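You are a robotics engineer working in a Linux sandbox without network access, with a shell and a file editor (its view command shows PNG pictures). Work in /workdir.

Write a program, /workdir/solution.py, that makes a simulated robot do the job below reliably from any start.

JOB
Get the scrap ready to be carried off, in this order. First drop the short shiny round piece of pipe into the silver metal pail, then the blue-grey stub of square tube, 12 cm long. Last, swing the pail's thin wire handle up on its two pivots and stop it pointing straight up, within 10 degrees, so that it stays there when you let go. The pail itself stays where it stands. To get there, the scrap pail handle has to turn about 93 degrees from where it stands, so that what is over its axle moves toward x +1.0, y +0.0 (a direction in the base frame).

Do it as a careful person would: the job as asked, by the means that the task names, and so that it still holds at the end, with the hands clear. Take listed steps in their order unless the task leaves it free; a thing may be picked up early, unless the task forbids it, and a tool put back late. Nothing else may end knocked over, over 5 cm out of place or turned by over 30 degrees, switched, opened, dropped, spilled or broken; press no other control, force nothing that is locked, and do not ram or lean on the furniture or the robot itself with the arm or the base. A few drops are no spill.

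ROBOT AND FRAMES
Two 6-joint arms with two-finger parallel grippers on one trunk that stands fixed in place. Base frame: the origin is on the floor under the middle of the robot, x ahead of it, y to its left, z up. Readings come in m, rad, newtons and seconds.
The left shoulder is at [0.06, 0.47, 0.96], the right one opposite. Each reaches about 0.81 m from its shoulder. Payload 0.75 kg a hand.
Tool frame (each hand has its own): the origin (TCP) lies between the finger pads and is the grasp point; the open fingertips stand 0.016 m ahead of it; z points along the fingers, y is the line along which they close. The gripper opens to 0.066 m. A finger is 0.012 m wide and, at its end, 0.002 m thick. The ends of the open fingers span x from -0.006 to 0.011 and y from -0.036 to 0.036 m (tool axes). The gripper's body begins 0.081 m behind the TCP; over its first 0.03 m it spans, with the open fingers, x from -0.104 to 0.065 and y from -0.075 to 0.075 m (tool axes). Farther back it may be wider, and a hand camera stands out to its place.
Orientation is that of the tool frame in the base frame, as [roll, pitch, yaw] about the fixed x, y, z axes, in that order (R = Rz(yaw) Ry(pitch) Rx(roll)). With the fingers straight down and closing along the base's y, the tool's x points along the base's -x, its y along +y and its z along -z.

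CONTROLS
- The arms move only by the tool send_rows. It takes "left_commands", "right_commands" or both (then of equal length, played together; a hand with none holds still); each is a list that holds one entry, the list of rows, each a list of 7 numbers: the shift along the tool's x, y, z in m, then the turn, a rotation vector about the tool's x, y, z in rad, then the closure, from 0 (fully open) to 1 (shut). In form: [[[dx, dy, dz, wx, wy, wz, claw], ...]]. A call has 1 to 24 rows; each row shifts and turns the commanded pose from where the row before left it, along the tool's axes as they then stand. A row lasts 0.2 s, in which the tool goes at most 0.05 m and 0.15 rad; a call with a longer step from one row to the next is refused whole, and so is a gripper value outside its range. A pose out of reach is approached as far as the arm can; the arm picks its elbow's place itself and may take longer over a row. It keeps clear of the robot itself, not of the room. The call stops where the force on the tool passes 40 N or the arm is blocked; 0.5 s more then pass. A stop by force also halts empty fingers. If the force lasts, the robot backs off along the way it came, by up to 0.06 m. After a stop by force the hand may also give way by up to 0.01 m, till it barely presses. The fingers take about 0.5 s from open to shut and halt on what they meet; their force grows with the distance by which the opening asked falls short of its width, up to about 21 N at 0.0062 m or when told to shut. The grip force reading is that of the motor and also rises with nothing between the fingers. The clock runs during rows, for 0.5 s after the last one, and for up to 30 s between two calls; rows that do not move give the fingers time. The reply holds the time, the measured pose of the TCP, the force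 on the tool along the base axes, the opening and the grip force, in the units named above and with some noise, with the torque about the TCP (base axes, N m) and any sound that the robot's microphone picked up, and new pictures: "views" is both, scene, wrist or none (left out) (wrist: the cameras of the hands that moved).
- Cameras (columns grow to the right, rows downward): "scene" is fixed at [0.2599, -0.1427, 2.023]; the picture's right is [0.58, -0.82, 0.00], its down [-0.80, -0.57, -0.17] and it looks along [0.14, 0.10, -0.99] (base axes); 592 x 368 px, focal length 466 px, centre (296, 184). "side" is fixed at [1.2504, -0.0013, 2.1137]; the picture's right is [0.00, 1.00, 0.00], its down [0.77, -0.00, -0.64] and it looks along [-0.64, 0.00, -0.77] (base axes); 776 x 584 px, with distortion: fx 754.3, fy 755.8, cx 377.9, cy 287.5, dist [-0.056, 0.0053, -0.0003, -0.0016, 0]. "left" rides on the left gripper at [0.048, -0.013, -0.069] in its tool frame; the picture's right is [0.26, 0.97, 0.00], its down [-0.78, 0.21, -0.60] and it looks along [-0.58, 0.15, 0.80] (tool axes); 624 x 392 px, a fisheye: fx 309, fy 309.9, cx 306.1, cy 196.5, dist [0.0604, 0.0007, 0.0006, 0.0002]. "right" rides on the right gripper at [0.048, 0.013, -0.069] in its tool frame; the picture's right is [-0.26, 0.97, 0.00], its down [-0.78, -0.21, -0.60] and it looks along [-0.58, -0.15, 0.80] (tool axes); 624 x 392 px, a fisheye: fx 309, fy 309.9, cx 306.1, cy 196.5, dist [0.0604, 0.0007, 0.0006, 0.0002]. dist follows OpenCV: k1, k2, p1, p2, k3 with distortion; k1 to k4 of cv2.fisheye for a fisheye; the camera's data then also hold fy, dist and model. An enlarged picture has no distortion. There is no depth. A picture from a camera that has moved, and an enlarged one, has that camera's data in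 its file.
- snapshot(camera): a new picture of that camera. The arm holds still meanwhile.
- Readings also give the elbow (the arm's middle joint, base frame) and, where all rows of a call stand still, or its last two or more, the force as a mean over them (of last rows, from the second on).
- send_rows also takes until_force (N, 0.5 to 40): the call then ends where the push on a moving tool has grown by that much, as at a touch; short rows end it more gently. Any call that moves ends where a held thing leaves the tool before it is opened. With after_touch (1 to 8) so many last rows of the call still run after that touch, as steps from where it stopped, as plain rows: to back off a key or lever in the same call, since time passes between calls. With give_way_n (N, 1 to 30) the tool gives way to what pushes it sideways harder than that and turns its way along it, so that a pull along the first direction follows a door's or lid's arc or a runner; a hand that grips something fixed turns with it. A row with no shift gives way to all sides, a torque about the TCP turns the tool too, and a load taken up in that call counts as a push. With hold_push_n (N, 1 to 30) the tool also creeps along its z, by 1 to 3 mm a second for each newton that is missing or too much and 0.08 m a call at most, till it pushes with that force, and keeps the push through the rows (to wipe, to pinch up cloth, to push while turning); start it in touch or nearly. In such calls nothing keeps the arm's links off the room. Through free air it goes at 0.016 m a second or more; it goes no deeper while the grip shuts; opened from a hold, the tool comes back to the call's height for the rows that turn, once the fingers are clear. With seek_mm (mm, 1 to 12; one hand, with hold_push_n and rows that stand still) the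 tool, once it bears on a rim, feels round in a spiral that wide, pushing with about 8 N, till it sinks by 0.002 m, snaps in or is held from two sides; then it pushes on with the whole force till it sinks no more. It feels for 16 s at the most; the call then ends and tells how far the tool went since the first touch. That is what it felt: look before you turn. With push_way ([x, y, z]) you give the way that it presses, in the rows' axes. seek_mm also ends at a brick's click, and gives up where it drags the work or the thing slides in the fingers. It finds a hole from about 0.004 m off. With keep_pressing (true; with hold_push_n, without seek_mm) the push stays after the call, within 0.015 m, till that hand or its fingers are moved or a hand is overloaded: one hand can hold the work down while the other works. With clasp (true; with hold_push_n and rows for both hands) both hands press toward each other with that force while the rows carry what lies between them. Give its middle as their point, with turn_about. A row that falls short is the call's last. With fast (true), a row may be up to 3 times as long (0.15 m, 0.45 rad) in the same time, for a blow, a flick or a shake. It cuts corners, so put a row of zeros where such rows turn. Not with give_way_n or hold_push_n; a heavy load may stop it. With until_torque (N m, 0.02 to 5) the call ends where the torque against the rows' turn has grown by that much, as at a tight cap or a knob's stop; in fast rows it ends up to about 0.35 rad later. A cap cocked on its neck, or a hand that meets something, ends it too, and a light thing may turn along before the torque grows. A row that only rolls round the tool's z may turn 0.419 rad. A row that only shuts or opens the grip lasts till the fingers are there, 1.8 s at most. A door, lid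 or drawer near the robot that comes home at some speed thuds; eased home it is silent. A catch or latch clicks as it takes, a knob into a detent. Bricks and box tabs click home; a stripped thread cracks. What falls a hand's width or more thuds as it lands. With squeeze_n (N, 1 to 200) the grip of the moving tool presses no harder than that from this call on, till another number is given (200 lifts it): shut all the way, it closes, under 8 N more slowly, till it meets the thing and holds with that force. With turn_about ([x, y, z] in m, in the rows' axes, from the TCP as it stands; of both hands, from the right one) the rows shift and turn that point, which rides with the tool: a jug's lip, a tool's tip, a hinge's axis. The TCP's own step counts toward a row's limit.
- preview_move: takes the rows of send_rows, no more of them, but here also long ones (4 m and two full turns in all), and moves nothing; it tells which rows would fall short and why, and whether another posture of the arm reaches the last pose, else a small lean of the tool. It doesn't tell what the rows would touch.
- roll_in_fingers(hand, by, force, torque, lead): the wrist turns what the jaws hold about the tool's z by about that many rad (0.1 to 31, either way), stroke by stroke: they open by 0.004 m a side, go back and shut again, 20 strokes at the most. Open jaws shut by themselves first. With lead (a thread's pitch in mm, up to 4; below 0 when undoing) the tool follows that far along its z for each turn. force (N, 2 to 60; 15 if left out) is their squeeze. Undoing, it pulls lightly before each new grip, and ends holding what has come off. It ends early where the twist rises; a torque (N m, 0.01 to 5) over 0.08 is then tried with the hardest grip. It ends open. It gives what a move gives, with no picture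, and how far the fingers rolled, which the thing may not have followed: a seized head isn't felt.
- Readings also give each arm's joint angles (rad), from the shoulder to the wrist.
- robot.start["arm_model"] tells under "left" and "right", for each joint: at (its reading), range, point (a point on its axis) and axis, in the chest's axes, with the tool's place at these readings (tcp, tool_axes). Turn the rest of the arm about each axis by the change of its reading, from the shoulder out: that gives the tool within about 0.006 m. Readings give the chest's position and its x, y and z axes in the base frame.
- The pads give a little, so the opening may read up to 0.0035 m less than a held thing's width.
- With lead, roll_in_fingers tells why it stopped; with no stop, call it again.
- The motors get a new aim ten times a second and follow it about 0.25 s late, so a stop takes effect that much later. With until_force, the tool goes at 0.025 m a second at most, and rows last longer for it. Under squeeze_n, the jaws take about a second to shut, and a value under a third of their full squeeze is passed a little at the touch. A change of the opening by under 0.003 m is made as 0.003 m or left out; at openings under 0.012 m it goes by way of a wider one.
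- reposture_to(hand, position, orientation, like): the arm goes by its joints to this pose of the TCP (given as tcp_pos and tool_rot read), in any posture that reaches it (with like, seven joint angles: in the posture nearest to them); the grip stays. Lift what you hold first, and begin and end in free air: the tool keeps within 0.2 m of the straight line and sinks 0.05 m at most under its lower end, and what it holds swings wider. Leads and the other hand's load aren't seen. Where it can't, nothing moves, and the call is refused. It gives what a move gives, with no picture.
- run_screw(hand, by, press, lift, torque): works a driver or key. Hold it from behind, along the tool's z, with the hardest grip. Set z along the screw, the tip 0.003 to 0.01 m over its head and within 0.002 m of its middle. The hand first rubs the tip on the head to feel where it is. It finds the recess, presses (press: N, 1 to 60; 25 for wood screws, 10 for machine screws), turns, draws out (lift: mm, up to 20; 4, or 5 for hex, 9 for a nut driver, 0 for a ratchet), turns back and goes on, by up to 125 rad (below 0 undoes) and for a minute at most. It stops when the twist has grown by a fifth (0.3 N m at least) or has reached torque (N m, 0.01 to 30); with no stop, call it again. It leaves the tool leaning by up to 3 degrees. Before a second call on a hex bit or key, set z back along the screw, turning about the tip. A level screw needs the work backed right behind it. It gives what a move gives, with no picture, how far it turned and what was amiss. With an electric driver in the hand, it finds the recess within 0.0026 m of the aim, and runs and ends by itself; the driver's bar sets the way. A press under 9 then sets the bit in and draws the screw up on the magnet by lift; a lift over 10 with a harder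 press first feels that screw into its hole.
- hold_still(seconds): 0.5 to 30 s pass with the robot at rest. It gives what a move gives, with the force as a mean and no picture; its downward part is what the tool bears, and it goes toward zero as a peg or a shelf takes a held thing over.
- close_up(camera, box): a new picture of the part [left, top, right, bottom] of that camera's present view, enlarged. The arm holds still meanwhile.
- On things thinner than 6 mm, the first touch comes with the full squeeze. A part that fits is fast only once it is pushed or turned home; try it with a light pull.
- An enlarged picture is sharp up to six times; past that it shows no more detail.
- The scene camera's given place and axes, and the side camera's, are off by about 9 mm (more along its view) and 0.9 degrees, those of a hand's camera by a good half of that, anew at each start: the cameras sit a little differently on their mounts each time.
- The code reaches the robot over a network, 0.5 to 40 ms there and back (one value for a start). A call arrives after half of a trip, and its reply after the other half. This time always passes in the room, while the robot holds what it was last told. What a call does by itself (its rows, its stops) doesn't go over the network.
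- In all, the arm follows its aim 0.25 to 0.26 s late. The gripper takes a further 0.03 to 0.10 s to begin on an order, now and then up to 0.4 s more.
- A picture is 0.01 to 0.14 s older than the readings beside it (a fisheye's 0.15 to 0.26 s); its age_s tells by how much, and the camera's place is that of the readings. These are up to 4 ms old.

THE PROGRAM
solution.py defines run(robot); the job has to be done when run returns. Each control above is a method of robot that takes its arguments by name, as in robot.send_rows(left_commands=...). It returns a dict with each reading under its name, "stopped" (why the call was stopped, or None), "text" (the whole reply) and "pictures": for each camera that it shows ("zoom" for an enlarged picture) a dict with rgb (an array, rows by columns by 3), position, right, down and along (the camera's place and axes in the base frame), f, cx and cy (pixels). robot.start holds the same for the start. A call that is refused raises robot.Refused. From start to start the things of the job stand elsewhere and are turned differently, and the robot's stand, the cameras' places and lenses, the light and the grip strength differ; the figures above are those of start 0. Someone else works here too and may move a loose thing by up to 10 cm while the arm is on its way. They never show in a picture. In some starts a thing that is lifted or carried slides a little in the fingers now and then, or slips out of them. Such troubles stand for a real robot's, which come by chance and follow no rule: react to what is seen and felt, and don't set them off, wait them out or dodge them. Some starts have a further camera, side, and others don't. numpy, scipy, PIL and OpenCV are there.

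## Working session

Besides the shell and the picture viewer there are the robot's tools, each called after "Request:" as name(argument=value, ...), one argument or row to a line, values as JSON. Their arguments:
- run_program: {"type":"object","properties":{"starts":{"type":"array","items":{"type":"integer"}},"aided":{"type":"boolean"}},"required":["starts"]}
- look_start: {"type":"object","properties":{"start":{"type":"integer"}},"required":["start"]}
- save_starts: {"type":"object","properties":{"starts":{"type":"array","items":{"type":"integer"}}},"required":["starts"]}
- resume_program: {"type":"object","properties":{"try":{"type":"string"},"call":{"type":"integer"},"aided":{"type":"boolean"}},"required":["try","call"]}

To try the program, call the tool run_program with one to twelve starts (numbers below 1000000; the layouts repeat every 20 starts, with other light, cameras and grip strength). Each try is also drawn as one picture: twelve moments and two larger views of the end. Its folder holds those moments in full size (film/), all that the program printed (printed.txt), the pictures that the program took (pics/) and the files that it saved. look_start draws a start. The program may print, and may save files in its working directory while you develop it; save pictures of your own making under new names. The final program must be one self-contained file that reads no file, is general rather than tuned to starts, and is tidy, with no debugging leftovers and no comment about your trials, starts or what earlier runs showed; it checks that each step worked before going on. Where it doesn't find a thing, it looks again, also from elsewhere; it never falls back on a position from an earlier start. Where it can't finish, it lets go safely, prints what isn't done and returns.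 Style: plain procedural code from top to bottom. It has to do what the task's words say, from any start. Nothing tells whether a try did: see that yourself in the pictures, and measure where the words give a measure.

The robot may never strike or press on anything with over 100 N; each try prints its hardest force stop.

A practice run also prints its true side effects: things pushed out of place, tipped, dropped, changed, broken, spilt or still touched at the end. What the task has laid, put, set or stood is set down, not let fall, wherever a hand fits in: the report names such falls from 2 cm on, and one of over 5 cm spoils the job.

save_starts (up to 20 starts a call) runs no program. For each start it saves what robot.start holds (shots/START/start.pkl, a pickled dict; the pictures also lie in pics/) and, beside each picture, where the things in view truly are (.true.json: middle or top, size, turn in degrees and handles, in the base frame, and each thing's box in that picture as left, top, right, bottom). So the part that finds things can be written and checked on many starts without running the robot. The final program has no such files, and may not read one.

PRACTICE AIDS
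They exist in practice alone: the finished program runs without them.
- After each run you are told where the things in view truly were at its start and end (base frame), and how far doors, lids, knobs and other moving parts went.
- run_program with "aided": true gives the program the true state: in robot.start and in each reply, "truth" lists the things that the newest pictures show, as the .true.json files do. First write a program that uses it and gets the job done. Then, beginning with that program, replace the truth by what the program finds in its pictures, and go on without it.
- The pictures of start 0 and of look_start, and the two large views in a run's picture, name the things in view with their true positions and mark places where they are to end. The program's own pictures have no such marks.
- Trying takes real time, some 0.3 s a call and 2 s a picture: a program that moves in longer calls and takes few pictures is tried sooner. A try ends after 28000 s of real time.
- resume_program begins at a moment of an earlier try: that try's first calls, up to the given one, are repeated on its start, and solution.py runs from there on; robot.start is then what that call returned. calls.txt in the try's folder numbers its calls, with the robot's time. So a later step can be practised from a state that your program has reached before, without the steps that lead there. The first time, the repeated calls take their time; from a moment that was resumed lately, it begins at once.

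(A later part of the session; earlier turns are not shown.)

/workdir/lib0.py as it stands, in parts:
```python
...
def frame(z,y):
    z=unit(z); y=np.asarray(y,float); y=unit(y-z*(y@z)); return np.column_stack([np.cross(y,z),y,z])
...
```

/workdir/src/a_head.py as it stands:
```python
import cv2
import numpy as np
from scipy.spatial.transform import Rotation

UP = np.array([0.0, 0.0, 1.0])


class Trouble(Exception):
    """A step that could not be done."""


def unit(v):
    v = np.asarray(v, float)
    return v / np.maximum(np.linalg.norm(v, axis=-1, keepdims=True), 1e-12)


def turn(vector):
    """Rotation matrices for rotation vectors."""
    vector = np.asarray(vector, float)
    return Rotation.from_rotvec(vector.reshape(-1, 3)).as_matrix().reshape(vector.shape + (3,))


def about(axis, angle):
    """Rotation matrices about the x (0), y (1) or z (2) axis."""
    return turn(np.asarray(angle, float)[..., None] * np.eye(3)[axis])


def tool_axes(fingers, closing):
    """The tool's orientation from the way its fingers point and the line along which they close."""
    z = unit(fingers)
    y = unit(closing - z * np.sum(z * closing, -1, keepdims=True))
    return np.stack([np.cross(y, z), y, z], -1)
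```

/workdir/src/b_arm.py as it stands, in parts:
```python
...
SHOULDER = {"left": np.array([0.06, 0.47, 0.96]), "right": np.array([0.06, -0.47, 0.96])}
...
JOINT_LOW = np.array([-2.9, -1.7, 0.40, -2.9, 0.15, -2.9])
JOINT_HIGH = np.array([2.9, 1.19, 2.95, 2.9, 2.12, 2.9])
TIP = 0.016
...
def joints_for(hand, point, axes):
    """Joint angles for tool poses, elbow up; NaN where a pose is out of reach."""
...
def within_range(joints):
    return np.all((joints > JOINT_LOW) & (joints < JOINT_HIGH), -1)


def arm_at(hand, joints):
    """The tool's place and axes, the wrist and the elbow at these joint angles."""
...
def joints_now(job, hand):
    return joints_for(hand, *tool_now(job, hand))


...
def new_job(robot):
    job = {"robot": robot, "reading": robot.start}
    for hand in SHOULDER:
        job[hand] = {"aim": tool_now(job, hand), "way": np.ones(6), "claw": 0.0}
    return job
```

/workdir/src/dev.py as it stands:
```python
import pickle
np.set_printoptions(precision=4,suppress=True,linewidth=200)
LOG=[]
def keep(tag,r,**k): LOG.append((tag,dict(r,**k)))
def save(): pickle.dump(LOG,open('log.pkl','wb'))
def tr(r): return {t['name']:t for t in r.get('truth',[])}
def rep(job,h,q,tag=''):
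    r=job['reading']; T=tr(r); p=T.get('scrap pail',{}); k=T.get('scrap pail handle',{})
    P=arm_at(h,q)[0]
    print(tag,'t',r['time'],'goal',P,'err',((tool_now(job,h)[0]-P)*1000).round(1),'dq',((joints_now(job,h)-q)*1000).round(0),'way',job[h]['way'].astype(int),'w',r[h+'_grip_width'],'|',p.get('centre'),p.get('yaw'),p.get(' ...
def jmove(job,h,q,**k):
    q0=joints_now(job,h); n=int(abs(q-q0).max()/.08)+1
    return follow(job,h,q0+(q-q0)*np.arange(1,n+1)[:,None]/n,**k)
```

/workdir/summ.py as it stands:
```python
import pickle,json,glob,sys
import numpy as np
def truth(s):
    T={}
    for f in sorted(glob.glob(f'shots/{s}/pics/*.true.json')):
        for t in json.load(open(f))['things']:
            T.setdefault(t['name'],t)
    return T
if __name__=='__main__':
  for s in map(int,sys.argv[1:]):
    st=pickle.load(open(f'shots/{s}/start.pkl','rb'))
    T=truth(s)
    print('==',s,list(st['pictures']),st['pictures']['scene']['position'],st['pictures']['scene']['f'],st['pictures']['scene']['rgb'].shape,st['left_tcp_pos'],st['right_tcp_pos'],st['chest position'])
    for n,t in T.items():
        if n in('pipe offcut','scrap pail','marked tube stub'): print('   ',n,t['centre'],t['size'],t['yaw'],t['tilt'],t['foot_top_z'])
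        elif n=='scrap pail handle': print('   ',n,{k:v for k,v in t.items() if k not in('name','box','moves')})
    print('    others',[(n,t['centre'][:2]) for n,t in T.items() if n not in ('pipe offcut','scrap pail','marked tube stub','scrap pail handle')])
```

View /workdir/v/a.png

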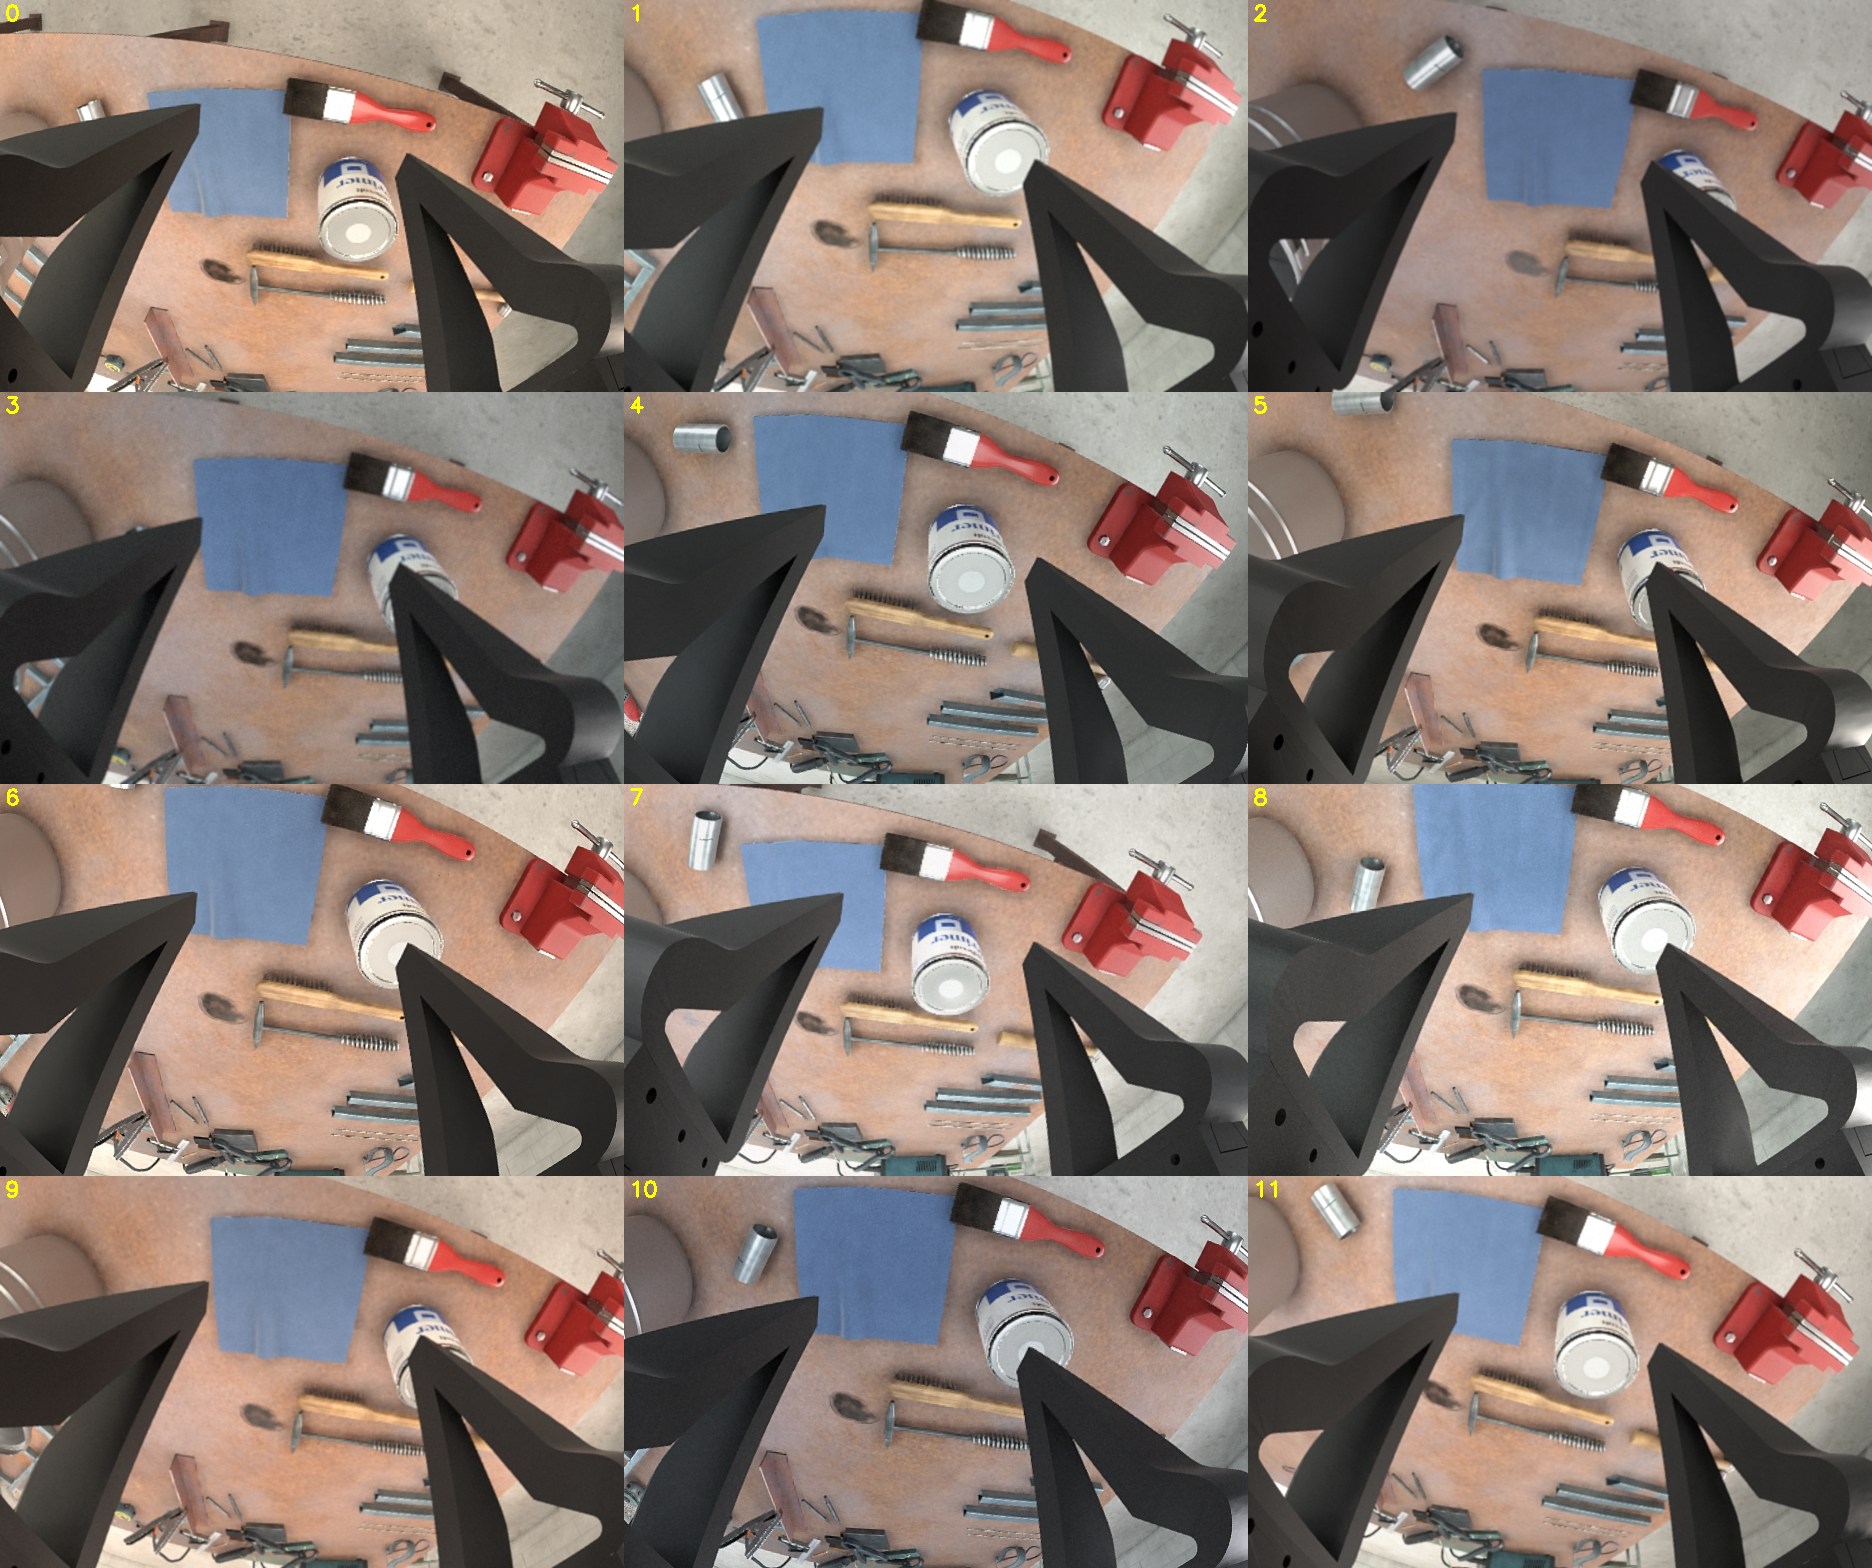

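```bash
cd /workdir; cat > src/c_plan.py <<'E'
# ---------------------------------------------------------------- planning

BENCH = 0.80
PAIL_FOOT, PAIL_MOUTH, PAIL_TOP = 0.105, 0.138, 1.06
PIVOT_HEIGHT, HANDLE_REACH, HANDLE_HALF_SPAN = 1.04, 0.146, 0.138
PIPE = {"name": "pipe", "length": 0.076, "width": 0.042, "round": True}
STUB = {"name": "tube stub", "length": 0.120, "width": 0.025, "round": False}

# Balls (x, y, z, radius) in the tool frame that cover the open hand.
FINGERTIP_BALLS = np.array([[0, side * y, z, radius] for side in (-1, 1)
                            for y, z, radius in ((0.035, 0.010, 0.006), (0.039, -0.005, 0.011),
                                                 (0.043, -0.025, 0.017))])
HAND_BALLS = np.array([[x, side * y, z, radius] for side in (-1, 1)
                       for x, y, z, radius in ((0.012, 0.048, -0.055, 0.018), (-0.012, 0.048, -0.055, 0.018),
                                               (0.0, 0.055, -0.1, 0.03), (0.05, 0.01, -0.072, 0.018))]
                      + [[0, 0, -0.1, 0.038], [-0.083, 0, -0.102, 0.032], [-0.045, 0, -0.115, 0.022],
                         [0, 0, -0.15, 0.036], [0, 0, -0.2, 0.042]])


def search(score, middle, spread, rounds=20, count=200):
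    """Maximise score(candidates) by drawing candidates round the best so far. Returns the best and its score."""
    draw = np.random.default_rng(0)
    best = middle = np.array(middle, float)
    scatter = np.diag(np.square(spread))
    for _ in range(rounds):
        tried = draw.multivariate_normal(middle, scatter, count, check_valid="ignore")
        tried[0] = best
        marks = np.nan_to_num(score(tried), nan=-1e9)
        elite = tried[np.argsort(-marks)[:count // 8]]
        off = elite - middle
        scatter = 0.3 * scatter + 0.7 * off.T @ off / len(elite)
        best, middle = elite[0], elite.mean(0)
    return best, marks.max()


def placed(balls, point, axes):
    """The middles of balls given in the tool frame, in the base frame."""
    return point[..., None, :] + balls[:, :3] @ np.swapaxes(axes, -1, -2)


def pail_gap(pail, points):
    """Distance from the pail's wall, its rim and the ring in which its lowered handle lies."""
    out = np.linalg.norm(points[..., :2] - pail[:2], axis=-1)
    slant = np.array([PAIL_MOUTH - 0.005 - PAIL_FOOT, PAIL_TOP - BENCH])
    across, up = out - PAIL_FOOT, points[..., 2] - BENCH
    share = np.clip((across * slant[0] + up * slant[1]) / (slant @ slant), 0, 1)
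    wall = np.hypot(across - share * slant[0], up - share * slant[1]) - 0.005
    return np.minimum(wall, np.hypot(out - HANDLE_REACH, points[..., 2] - PIVOT_HEIGHT) - 0.008)


def room_gap(points):
    """Distance from the bench, and from the robot's own deck and mast."""
    deck = np.maximum(points[..., 2] - 0.84, points[..., 0] - 0.19)
    mast = np.linalg.norm(points[..., :2] - [-0.12, 0.0], axis=-1) - 0.05
    return np.minimum(points[..., 2] - BENCH, np.minimum(deck, mast))


def clearance(hand, joints, pail, load=None, low=False):
    """The least free space round the arm and its load; when low, the fingers may come down to the bench."""
    point, axes, wrist, elbow = arm_at(hand, joints)
    share = np.linspace(0.15, 1, 6)[:, None]
    forearm = wrist[..., None, :] + share * (elbow - wrist)[..., None, :]
    tips = FINGERTIP_BALLS if load is None else np.vstack([FINGERTIP_BALLS, load])
    gap = np.inf
    for points, radius, anywhere in ((forearm, 0.05, True), (placed(HAND_BALLS, point, axes), HAND_BALLS[:, 3], True),
                                     (placed(tips, point, axes), tips[:, 3], not low)):
        free = np.minimum(pail_gap(pail, points), room_gap(points) if anywhere else np.inf)
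        gap = np.minimum(gap, (free - radius).min(-1))
    return gap


def strain(joints):
    """A cost that grows as joints near the ends of their ranges; NaN out of reach."""
    spare = np.minimum(joints - JOINT_LOW, JOINT_HIGH - joints)
    return np.sum(np.maximum(0.15 - spare, 0) + 20 * np.maximum(-spare, 0), -1)


def route(job, hand, goal, load=None):
    """A smooth way through free air to these joint angles; a load is kept over the bench."""
    start = joints_now(job, hand)
    pail = job["pail"]
    share = np.linspace(0, 1, 25)[:, None]
    line = start + share * (goal - start)
    ends = clearance(hand, np.array([start, goal]), pail, load) - 0.003
    wanted = np.minimum(0.05, np.minimum(ends[0] + 0.15 * share[:, 0], ends[1] + 0.15 * (1 - share[:, 0])))
    nearest = min(arm_at(hand, start)[0][0], pail[0] - 0.12) if load is not None else -np.inf

    def bent(bends):
        return line + 3 * share * (1 - share) * ((1 - share) * bends[..., None, :6] + share * bends[..., None, 6:])

    def score(bends):
        ways = bent(bends)
        points = arm_at(hand, ways)[0]
        tight = np.maximum(wanted - clearance(hand, ways, pail, load), 0)
        return -(np.linalg.norm(np.diff(points, axis=1), axis=-1).sum(1) + 0.1 * np.sum(bends**2, 1)
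                 + 20 * tight.sum(1) + 10 * np.maximum(nearest - points[..., 0], 0).sum(1)
                 + 0.1 * strain(ways).sum(1))

    way = bent(search(score, np.zeros(12), np.full(12, 0.25), rounds=14, count=120)[0])
    if clearance(hand, way, pail, load).min() < min(0.01, ends.min() - 0.003):
        raise Trouble("no free way for the %s arm" % hand)
    return way[1:]


def grasp_pose(piece, place, lean, roll, flip):
    """The tool pose that takes a lying piece (x, y, z, heading) across its middle."""
    along = np.array([np.cos(place[3]), np.sin(place[3]), 0.0])
    across = np.cross(UP, along)
    lean, roll, flip = (np.asarray(value, float)[..., None] for value in (lean, roll, flip))
    closing = np.cos(roll) * across + np.sin(roll) * UP
    down = np.sin(roll) * across - np.cos(roll) * UP
    axes = tool_axes(np.cos(lean) * down + np.sin(lean) * along, flip * closing)
    sinks = TIP * np.cos(lean) * np.cos(roll) + 0.036 * np.abs(np.sin(roll)) + 0.006 * np.abs(np.sin(lean))
    raised = np.maximum(sinks + 0.006 - piece["width"] / 2, 0) / np.cos(roll)
    return place[:3] - raised * down, axes


def choose_grasp(job, piece, place, hands):
    """The hand, and its lean, roll and flip, that come at the piece most freely and most nearly from above."""
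    rolls = np.radians([-14, -7, 0, 7, 14]) if piece["round"] else [0.0]
    ways = np.array(np.meshgrid(np.radians(np.arange(-50, 51, 5)), rolls, [-1, 1])).reshape(3, -1).T
    point, axes = grasp_pose(piece, place, *ways.T)
    line = point[:, None] - np.array([0, 0.03, 0.06, 0.1])[:, None] * axes[:, None, :, 2]
    best = None
    for hand in hands:
        joints = joints_for(hand, line, axes[:, None])
        good = within_range(joints).all(1)
        if not good.any():
            continue
        gap = clearance(hand, joints[good], job["pail"], low=True).min(1)
        cost = (30 * np.maximum(0.045 - gap, 0) + ways[good, 0]**2 + 4 * ways[good, 1]**2
                + strain(joints[good]).max(1) + 0.03 * np.abs(joints[good, 0, 5] - joints_now(job, hand)[5])
                + np.linalg.norm(place[:3] - SHOULDER[hand]) + 10 * (gap < 0.006))
        if best is None or cost.min() < best[0]:
            best = cost.min(), hand, ways[good][np.argmin(cost)]
    if best is None or best[0] > 10:
        raise Trouble("no hand can get at the " + piece["name"])
    return best[1:]


def load_balls(piece, lean):
    """Balls in the tool frame that cover a held piece, whichever way the hand leant."""
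    steps = np.linspace(-0.5, 0.5, 5) * (piece["length"] - piece["width"] / 2)
    return np.array([[step * np.cos(lean), 0, side * step * np.sin(lean), 0.7 * piece["width"]]
                     for step in steps for side in (-1, 1)])


def choose_release(job, hand, load):
    """Joint angles over the pail, and as low in it as the hand freely fits."""
    pail = job["pail"]
    bearing = np.arctan2(*(pail[:2] - SHOULDER[hand][:2])[::-1])

    def poses(ways):
        axes = about(2, bearing + ways[..., 3]) @ about(1, np.pi - ways[..., 4]) @ about(2, ways[..., 5])
        point = np.array([pail[0], pail[1], PAIL_TOP]) + ways[..., :3]
        line = point[..., None, :] + np.array([0, 0.025, 0.05])[:, None] * unit(UP - axes[..., 2])[..., None, :]
        return joints_for(hand, line, axes[..., None, :, :]), point, axes

    def score(ways):
        joints, point, axes = poses(ways)
        gap = clearance(hand, np.nan_to_num(joints), pail, load).min(1)
        out = np.linalg.norm(placed(load, point, axes)[..., :2] - pail[:2], axis=-1) + load[:, 3]
        return -(ways[:, 2] + 20 * np.maximum(0.032 - gap, 0) + 20 * np.maximum(out.max(1) - 0.095, 0)
                 + 0.3 * strain(joints).max(1) + 0.2 * ways[:, 5]**2 + 0.02 * ways[:, 3]**2)

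    best, mark = search(score, [0, 0, 0.06, 0, 1.2, 0], [0.03, 0.03, 0.04, 0.2, 0.3, 0.1], rounds=25)
    if mark < -0.5:
        raise Trouble("the %s hand cannot reach over the pail" % hand)
    return poses(best)[0][::-1]

E
cat > t_plan.py <<'E'
exec(open('src/a_head.py').read()+open('src/b_arm.py').read()+open('src/c_plan.py').read()+open('src/dev.py').read())
from summ import truth
import time
for s in range(20):
    class R: start=pickle.load(open(f'shots/{s}/start.pkl','rb'))
    job=new_job(R); T=truth(s); job['pail']=np.array(T['scrap pail']['centre'][:2])
    for piece,n in((PIPE,'pipe offcut'),(STUB,'marked tube stub')):
        t0=time.time()
        place=np.r_[T[n]['centre'],np.radians(T[n]['yaw'])]
        h,w=choose_grasp(job,piece,place,['left','right'])
        p,A=grasp_pose(piece,place,*w); q=joints_for(h,p,A)
        load=load_balls(piece,w[0]); rel=choose_release(job,h,load)
        P,Ax=arm_at(h,rel[-1])[:2]
        way=route(job,h,joints_for(h,p-.1*A[:,2],A))
        print(s,piece['name'],h,np.degrees(w[:2]).round(),w[2],'gap %.3f'%clearance(h,q,job['pail'],low=True),'q',q.round(2),'rel',(P-np.r_[job['pail'],0]).round(3),'tilt %.0f'%np.degrees(np.arccos(-Ax[2,2])),'gap %.3f'%clearance(h,rel,job['pail'],load).min(),rel[-1].round(2),'t %.1f'%(time.time()-t0))
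E
python3 t_plan.py
```

```text
0 pipe left [-20.  14.] -1.0 gap 0.045 q [-0.76  0.53  1.67  0.36  0.6  -1.4 ] rel [ 0.015 -0.016  1.074] tilt 68 gap 0.032 [-0.8   0.87  0.55  0.    0.54 -0.  ] t 0.2
0 tube stub right [0. 0.] 1.0 gap 0.059 q [0.45 0.42 1.82 0.   0.89 2.02] rel [0.017 0.014 0.992] tilt 37 gap 0.032 [ 0.69  0.85  0.59 -0.    1.05 -0.  ] t 0.2
1 pipe left [15.  7.] -1.0 gap 0.053 q [-0.45  0.5   1.7  -0.33  1.04 -0.72] rel [ 0.004 -0.004  0.962] tilt 22 gap 0.032 [-0.85  0.8   0.71  0.01  1.26 -0.01] t 0.2
1 tube stub right [-10.   0.] -1.0 gap 0.055 q [ 0.63  0.23  2.15  0.23  0.66 -1.12] rel [0.004 0.004 0.962] tilt 22 gap 0.032 [ 0.85  0.8   0.71  0.    1.26 -0.01] t 0.2
2 pipe left [-15.   0.] -1.0 gap 0.055 q [-0.43  0.12  2.35 -0.21  0.44  0.54] rel [-0.    -0.     0.947] tilt 17 gap 0.032 [-0.68  0.67  0.96 -0.01  1.22  0.03] t 0.2
2 tube stub right [-10.   0.] -1.0 gap 0.056 q [ 0.75  0.49  1.71  0.17  0.83 -0.94] rel [0.013 0.015 1.079] tilt 69 gap 0.032 [ 0.89  0.88  0.55 -0.    0.51 -0.  ] t 0.2
3 pipe left [25. 14.] -1.0 gap 0.041 q [-0.27  0.83  1.12 -0.41  1.49 -0.35] rel [ 0.004 -0.004  0.962] tilt 22 gap 0.032 [-0.74  0.79  0.71 -0.    1.26  0.01] t 0.2
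3 tube stub right [-10.   0.] -1.0 gap 0.056 q [ 0.65  0.41  1.86  0.2   0.78 -1.05] rel [0.023 0.026 1.029] tilt 54 gap 0.032 [ 0.85  0.88  0.55 -0.    0.76  0.01] t 0.2
4 pipe left [-5.  0.] 1.0 gap 0.058 q [-0.73  0.51  1.67 -0.07  0.9  -2.36] rel [ 0.023 -0.026  1.029] tilt 54 gap 0.032 [-0.85  0.88  0.55 -0.    0.76  0.01] t 0.2
4 tube stub right [0. 0.] 1.0 gap 0.059 q [0.51 0.31 2.01 0.   0.82 2.08] rel [0.004 0.004 0.962] tilt 21 gap 0.032 [ 0.74  0.79  0.71  0.    1.26 -0.  ] t 0.2
5 pipe left [-5. -7.] -1.0 gap 0.049 q [-0.85  0.25  2.1   0.1   0.65  0.48] rel [ 0.004 -0.004  0.962] tilt 22 gap 0.032 [-0.74  0.79  0.71 -0.    1.26  0.  ] t 0.2
5 tube stub right [-10.   0.] -1.0 gap 0.056 q [ 0.65  0.41  1.86  0.2   0.78 -1.05] rel [0.023 0.026 1.029] tilt 54 gap 0.032 [ 0.85  0.88  0.55 -0.    0.76  0.01] t 0.2
6 pipe left [-10.   0.] 1.0 gap 0.044 q [-0.8   0.27  2.1  -0.14  0.92 -0.6 ] rel [ 0.004 -0.004  0.962] tilt 22 gap 0.032 [-0.86  0.8   0.71  0.01  1.26 -0.02] t 0.2
6 tube stub right [-10.   0.] -1.0 gap 0.055 q [ 0.63  0.23  2.15  0.23  0.66 -1.12] rel [0.004 0.004 0.962] tilt 22 gap 0.032 [ 0.85  0.8   0.71  0.    1.26 -0.01] t 0.2
7 pipe left [-5.  0.] -1.0 gap 0.058 q [-0.73  0.47  1.73  0.06  0.86 -0.54] rel [ 0.015 -0.016  1.074] tilt 68 gap 0.032 [-0.8   0.87  0.55  0.    0.54 -0.  ] t 0.2
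7 tube stub right [0. 0.] 1.0 gap 0.059 q [0.45 0.42 1.82 0.   0.89 2.02] rel [0.017 0.014 0.992] tilt 37 gap 0.032 [ 0.69  0.85  0.59 -0.    1.05 -0.  ] t 0.2
8 pipe left [20. -7.] 1.0 gap 0.045 q [-0.55  0.4   1.9  -0.05  0.48 -0.23] rel [ 0.004 -0.004  0.962] tilt 22 gap 0.032 [-0.85  0.8   0.71  0.    1.26  0.  ] t 0.2
8 tube stub right [-10.   0.] -1.0 gap 0.055 q [ 0.63  0.23  2.15  0.23  0.66 -1.12] rel [0.004 0.004 0.962] tilt 22 gap 0.032 [ 0.85  0.8   0.71  0.    1.26 -0.01] t 0.2
9 pipe left [-20.   0.] 1.0 gap 0.052 q [-0.3   0.82  1.13 -0.3   1.4  -0.92] rel [ 0.004 -0.004  0.962] tilt 22 gap 0.032 [-0.74  0.79  0.71  0.    1.26 -0.  ] t 0.2
9 tube stub right [-10.   0.] -1.0 gap 0.056 q [ 0.65  0.41  1.86  0.2   0.78 -1.05] rel [0.023 0.026 1.029] tilt 54 gap 0.032 [ 0.85  0.88  0.55 -0.    0.76  0.01] t 0.2
10 pipe left [ 5. -7.] 1.0 gap 0.056 q [-0.55  0.36  1.92 -0.16  0.77 -0.03] rel [ 0.004 -0.004  0.962] tilt 22 gap 0.032 [-0.85  0.8   0.71 -0.    1.26  0.02] t 0.2
10 tube stub right [-10.   0.] -1.0 gap 0.055 q [ 0.63  0.23  2.15  0.23  0.66 -1.12] rel [0.004 0.004 0.962] tilt 22 gap 0.032 [ 0.85  0.8   0.71  0.    1.26 -0.01] t 0.2
11 pipe left [20.  7.] -1.0 gap 0.051 q [-0.6   0.54  1.65 -0.46  0.93 -1.15] rel [ 0.023 -0.026  1.029] tilt 54 gap 0.032 [-0.85  0.88  0.55 -0.    0.76  0.01] t 0.2
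11 tube stub right [0. 0.] 1.0 gap 0.059 q [0.51 0.31 2.01 0.   0.82 2.08] rel [0.004 0.004 0.962] tilt 21 gap 0.032 [ 0.74  0.79  0.71  0.    1.26 -0.  ] t 0.2
12 pipe left [-10.   0.] 1.0 gap 0.048 q [-0.51  0.49  1.7  -0.21  0.89 -1.79] rel [ 0.004 -0.004  0.962] tilt 22 gap 0.032 [-0.86  0.8   0.71  0.01  1.26 -0.02] t 0.2
12 tube stub right [-10.   0.] -1.0 gap 0.055 q [ 0.63  0.23  2.15  0.23  0.66 -1.12] rel [0.004 0.004 0.962] tilt 22 gap 0.032 [ 0.85  0.8   0.71  0.    1.26 -0.01] t 0.2
13 pipe left [5. 0.] -1.0 gap 0.058 q [-0.86  0.55  1.6   0.09  0.94  2.16] rel [ 0.015 -0.016  1.074] tilt 68 gap 0.032 [-0.8   0.87  0.55  0.    0.54 -0.  ] t 0.2
13 tube stub right [0. 0.] 1.0 gap 0.059 q [0.45 0.42 1.82 0.   0.89 2.02] rel [0.017 0.014 0.992] tilt 37 gap 0.032 [ 0.69  0.85  0.59 -0.    1.05 -0.  ] t 0.2
14 pipe left [-25.   0.] 1.0 gap 0.044 q [-0.3   0.62  1.53 -0.51  0.8  -1.83] rel [ 0.016 -0.014  0.992] tilt 37 gap 0.032 [-0.69  0.85  0.59 -0.01  1.05  0.01] t 0.2
14 tube stub right [-10.   0.] -1.0 gap 0.056 q [ 0.59  0.51  1.67  0.19  0.87 -1.1 ] rel [0.015 0.016 1.074] tilt 68 gap 0.032 [ 0.8   0.87  0.55 -0.01  0.54  0.01] t 0.2
15 pipe left [15. -7.] 1.0 gap 0.050 q [-0.53  0.1   2.36 -0.09  0.4  -0.24] rel [-0.004  0.004  0.934] tilt 12 gap 0.032 [-0.73  0.56  1.2  -0.    1.17  0.01] t 0.2
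15 tube stub right [-10.   0.] -1.0 gap 0.055 q [ 0.83  0.4   1.88  0.17  0.75 -0.86] rel [0.018 0.026 1.041] tilt 57 gap 0.032 [ 0.95  0.88  0.55  0.    0.71 -0.  ] t 0.2
16 pipe left [-20.   0.] -1.0 gap 0.050 q [-0.76  0.36  1.98 -0.09  0.46  0.18] rel [ 0.023 -0.026  1.029] tilt 54 gap 0.032 [-0.85  0.88  0.55 -0.    0.76  0.01] t 0.2
16 tube stub right [0. 0.] 1.0 gap 0.059 q [0.51 0.31 2.01 0.   0.82 2.08] rel [0.004 0.004 0.962] tilt 21 gap 0.032 [ 0.74  0.79  0.71  0.    1.26 -0.  ] t 0.2
17 pipe left [-20.   7.] -1.0 gap 0.050 q [-0.57  0.49  1.73 -0.28  0.6   0.31] rel [ 0.023 -0.026  1.029] tilt 54 gap 0.032 [-0.85  0.88  0.55 -0.    0.76  0.01] t 0.2
17 tube stub right [0. 0.] 1.0 gap 0.059 q [0.51 0.31 2.01 0.   0.82 2.08] rel [0.004 0.004 0.962] tilt 21 gap 0.032 [ 0.74  0.79  0.71  0.    1.26 -0.  ] t 0.2
18 pipe left [-15.   0.] 1.0 gap 0.051 q [-0.65  0.33  2.01 -0.22  0.58 -2.48] rel [ 0.004 -0.004  0.962] tilt 22 gap 0.032 [-0.85  0.8   0.71  0.01  1.26 -0.01] t 0.2
18 tube stub right [-10.   0.] -1.0 gap 0.055 q [ 0.63  0.23  2.15  0.23  0.66 -1.12] rel [0.004 0.004 0.962] tilt 22 gap 0.032 [ 0.85  0.8   0.71  0.    1.26 -0.01] t 0.2
19 pipe left [20.  0.] -1.0 gap 0.046 q [-0.73  0.33  2.04 -0.44  0.55 -2.07] rel [ 0.004 -0.004  0.962] tilt 22 gap 0.032 [-0.74  0.79  0.71  0.    1.26 -0.  ] t 0.2
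19 tube stub right [-10.   0.] -1.0 gap 0.056 q [ 0.65  0.41  1.86  0.2   0.78 -1.05] rel [0.023 0.026 1.029] tilt 54 gap 0.032 [ 0.85  0.88  0.55 -0.    0.76  0.01] t 0.2
```

```bash
cd /workdir; ls; ls src runs; cat src/a_head.py src/b_arm.py
```

```text
e1.py
e2.py
e3.py
e4.py
e5.py
lib0.py
mont.py
pics
runs
shots
show.py
solution.py
src
start0
summ.py
t_plan.py
v
runs:
002_start0
003_start0
004_start0
005_start0
006_start0
007_start0
008_start0
008_start2

src:
a_head.py
b_arm.py
c_plan.py
dev.py
import cv2
import numpy as np
from scipy.spatial.transform import Rotation

UP = np.array([0.0, 0.0, 1.0])


class Trouble(Exception):
    """A step that could not be done."""


def unit(v):
    v = np.asarray(v, float)
    return v / np.maximum(np.linalg.norm(v, axis=-1, keepdims=True), 1e-12)


def turn(vector):
    """Rotation matrices for rotation vectors."""
    vector = np.asarray(vector, float)
    return Rotation.from_rotvec(vector.reshape(-1, 3)).as_matrix().reshape(vector.shape + (3,))


def about(axis, angle):
    """Rotation matrices about the x (0), y (1) or z (2) axis."""
    return turn(np.asarray(angle, float)[..., None] * np.eye(3)[axis])


def tool_axes(fingers, closing):
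    """The tool's orientation from the way its fingers point and the line along which they close."""
    z = unit(fingers)
    y = unit(closing - z * np.sum(z * closing, -1, keepdims=True))
    return np.stack([np.cross(y, z), y, z], -1)

# ---------------------------------------------------------------- the arms

SHOULDER = {"left": np.array([0.06, 0.47, 0.96]), "right": np.array([0.06, -0.47, 0.96])}
UPPER_ARM, UPPER_ARM_BEND, FOREARM, HAND = 0.3059, 0.1961, 0.300, 0.200
JOINT_LOW = np.array([-2.9, -1.7, 0.40, -2.9, 0.15, -2.9])
JOINT_HIGH = np.array([2.9, 1.19, 2.95, 2.9, 2.12, 2.9])
TIP = 0.016
OPENING = 0.066


def joints_for(hand, point, axes):
    """Joint angles for tool poses, elbow up; NaN where a pose is out of reach."""
    wrist = point - HAND * axes[..., 2] - SHOULDER[hand]
    far = np.linalg.norm(wrist, axis=-1)
    lean = np.arccos(wrist[..., 2] / far)
    with np.errstate(invalid="ignore"):
        upper = lean - np.arccos((UPPER_ARM**2 + far**2 - FOREARM**2) / (2 * UPPER_ARM * far))
        fore = lean + np.arccos((FOREARM**2 + far**2 - UPPER_ARM**2) / (2 * FOREARM * far))
    waist = np.arctan2(wrist[..., 1], wrist[..., 0])
    rest = np.swapaxes(about(2, waist) @ about(1, np.nan_to_num(fore)), -1, -2) @ axes
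    shoulder = upper - UPPER_ARM_BEND
    return np.stack([waist, shoulder, fore - shoulder,
                     np.arctan2(rest[..., 1, 2], rest[..., 0, 2]),
                     np.arccos(np.clip(rest[..., 2, 2], -1, 1)),
                     np.arctan2(rest[..., 2, 1], -rest[..., 2, 0])], -1)


def within_range(joints):
    return np.all((joints > JOINT_LOW) & (joints < JOINT_HIGH), -1)


def arm_at(hand, joints):
    """The tool's place and axes, the wrist and the elbow at these joint angles."""
    waist = about(2, joints[..., 0])
    elbow = SHOULDER[hand] + UPPER_ARM * (waist @ about(1, joints[..., 1] + UPPER_ARM_BEND))[..., 2]
    fore = waist @ about(1, joints[..., 1] + joints[..., 2])
    wrist = elbow + FOREARM * fore[..., 2]
    axes = fore @ about(2, joints[..., 3]) @ about(1, joints[..., 4]) @ about(2, joints[..., 5])
    return wrist + HAND * axes[..., 2], axes, wrist, elbow


def tool_now(job, hand):
    reading = job["reading"]
    return (np.array(reading[hand + "_tcp_pos"]),
            Rotation.from_euler("xyz", reading[hand + "_tool_rot"]).as_matrix())


def joints_now(job, hand):
    return joints_for(hand, *tool_now(job, hand))


def friction_lead(hand, joints, way):
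    """How far each joint's aim has to lie off its goal, for joints that move the given way."""
    reach = np.linalg.norm((arm_at(hand, joints)[2] - SHOULDER[hand])[:2])
    rising = np.array([0.003, -0.003, 0.012, 0.003, 0.003, 0.003])
    falling = np.array([-0.002, -0.09 * reach, -0.003, -0.003, -0.003, -0.003])
    return np.where(way > 0, rising, falling)


def follow(job, hand, path, step=0.03, rest=0, trim=0.0, **options):
    """Move through joint angles, leading the joints' friction. Returns why it stopped, or None."""
    arm = job[hand]
    point, axes = arm["aim"]
    reached = joints_now(job, hand)
    rows = []
    for joints in path:
        moves = np.abs(joints - reached) > 0.003
        arm["way"] = np.where(moves, np.sign(joints - reached), arm["way"])
        reached = np.where(moves, joints, reached)
        goal, goal_axes = arm_at(hand, joints + friction_lead(hand, joints, arm["way"]) + trim)[:2]
        twist = Rotation.from_matrix(axes.T @ goal_axes).as_rotvec()
        parts = int(max(np.linalg.norm(goal - point) / step, np.linalg.norm(twist) / 0.14)) + 1
        for part in range(parts):
            shift = (axes @ turn(twist * part / parts)).T @ (goal - point) / parts
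            rows.append([*shift.tolist(), *(twist / parts).tolist(), arm["claw"]])
        point, axes = goal, goal_axes
    rows += [[0.0] * 6 + [arm["claw"]]] * rest
    for first in range(0, len(rows), 24):
        reply = job["robot"].send_rows(**{hand + "_commands": [rows[first:first + 24]]}, **options)
        job["reading"] = reply
        if reply["stopped"]:
            arm["aim"] = tool_now(job, hand)
            return reply["stopped"]
    arm["aim"] = point, axes
    return None


def settle(job, hand, joints, within=0.002):
    """Take out what is left of the way to these joint angles."""
    trim = np.zeros(6)
    for _ in range(3):
        if np.linalg.norm(arm_at(hand, joints)[0] - tool_now(job, hand)[0]) < within:
            return
        short = joints - joints_now(job, hand)
        trim = np.where(short * job[hand]["way"] > 0, trim + np.clip(short, -0.02, 0.02), 0.0)
        follow(job, hand, [joints], trim=trim)


def straight(job, hand, point, axes, piece=0.02):
    """The joint angles along a straight way from where the tool is."""
    start, start_axes = tool_now(job, hand)
    twist = Rotation.from_matrix(start_axes.T @ axes).as_rotvec()
    count = int(max(np.linalg.norm(point - start) / piece, np.linalg.norm(twist) / 0.1)) + 1
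    share = np.arange(1, count + 1)[:, None] / count
    return joints_for(hand, start + share * (point - start), start_axes @ turn(share * twist))


def set_jaws(job, hand, width, rest=3, **options):
    job[hand]["claw"] = float(1 - width / OPENING)
    return follow(job, hand, [], rest=rest, **options)


def new_job(robot):
    job = {"robot": robot, "reading": robot.start}
    for hand in SHOULDER:
        job[hand] = {"aim": tool_now(job, hand), "way": np.ones(6), "claw": 0.0}
    return job
```

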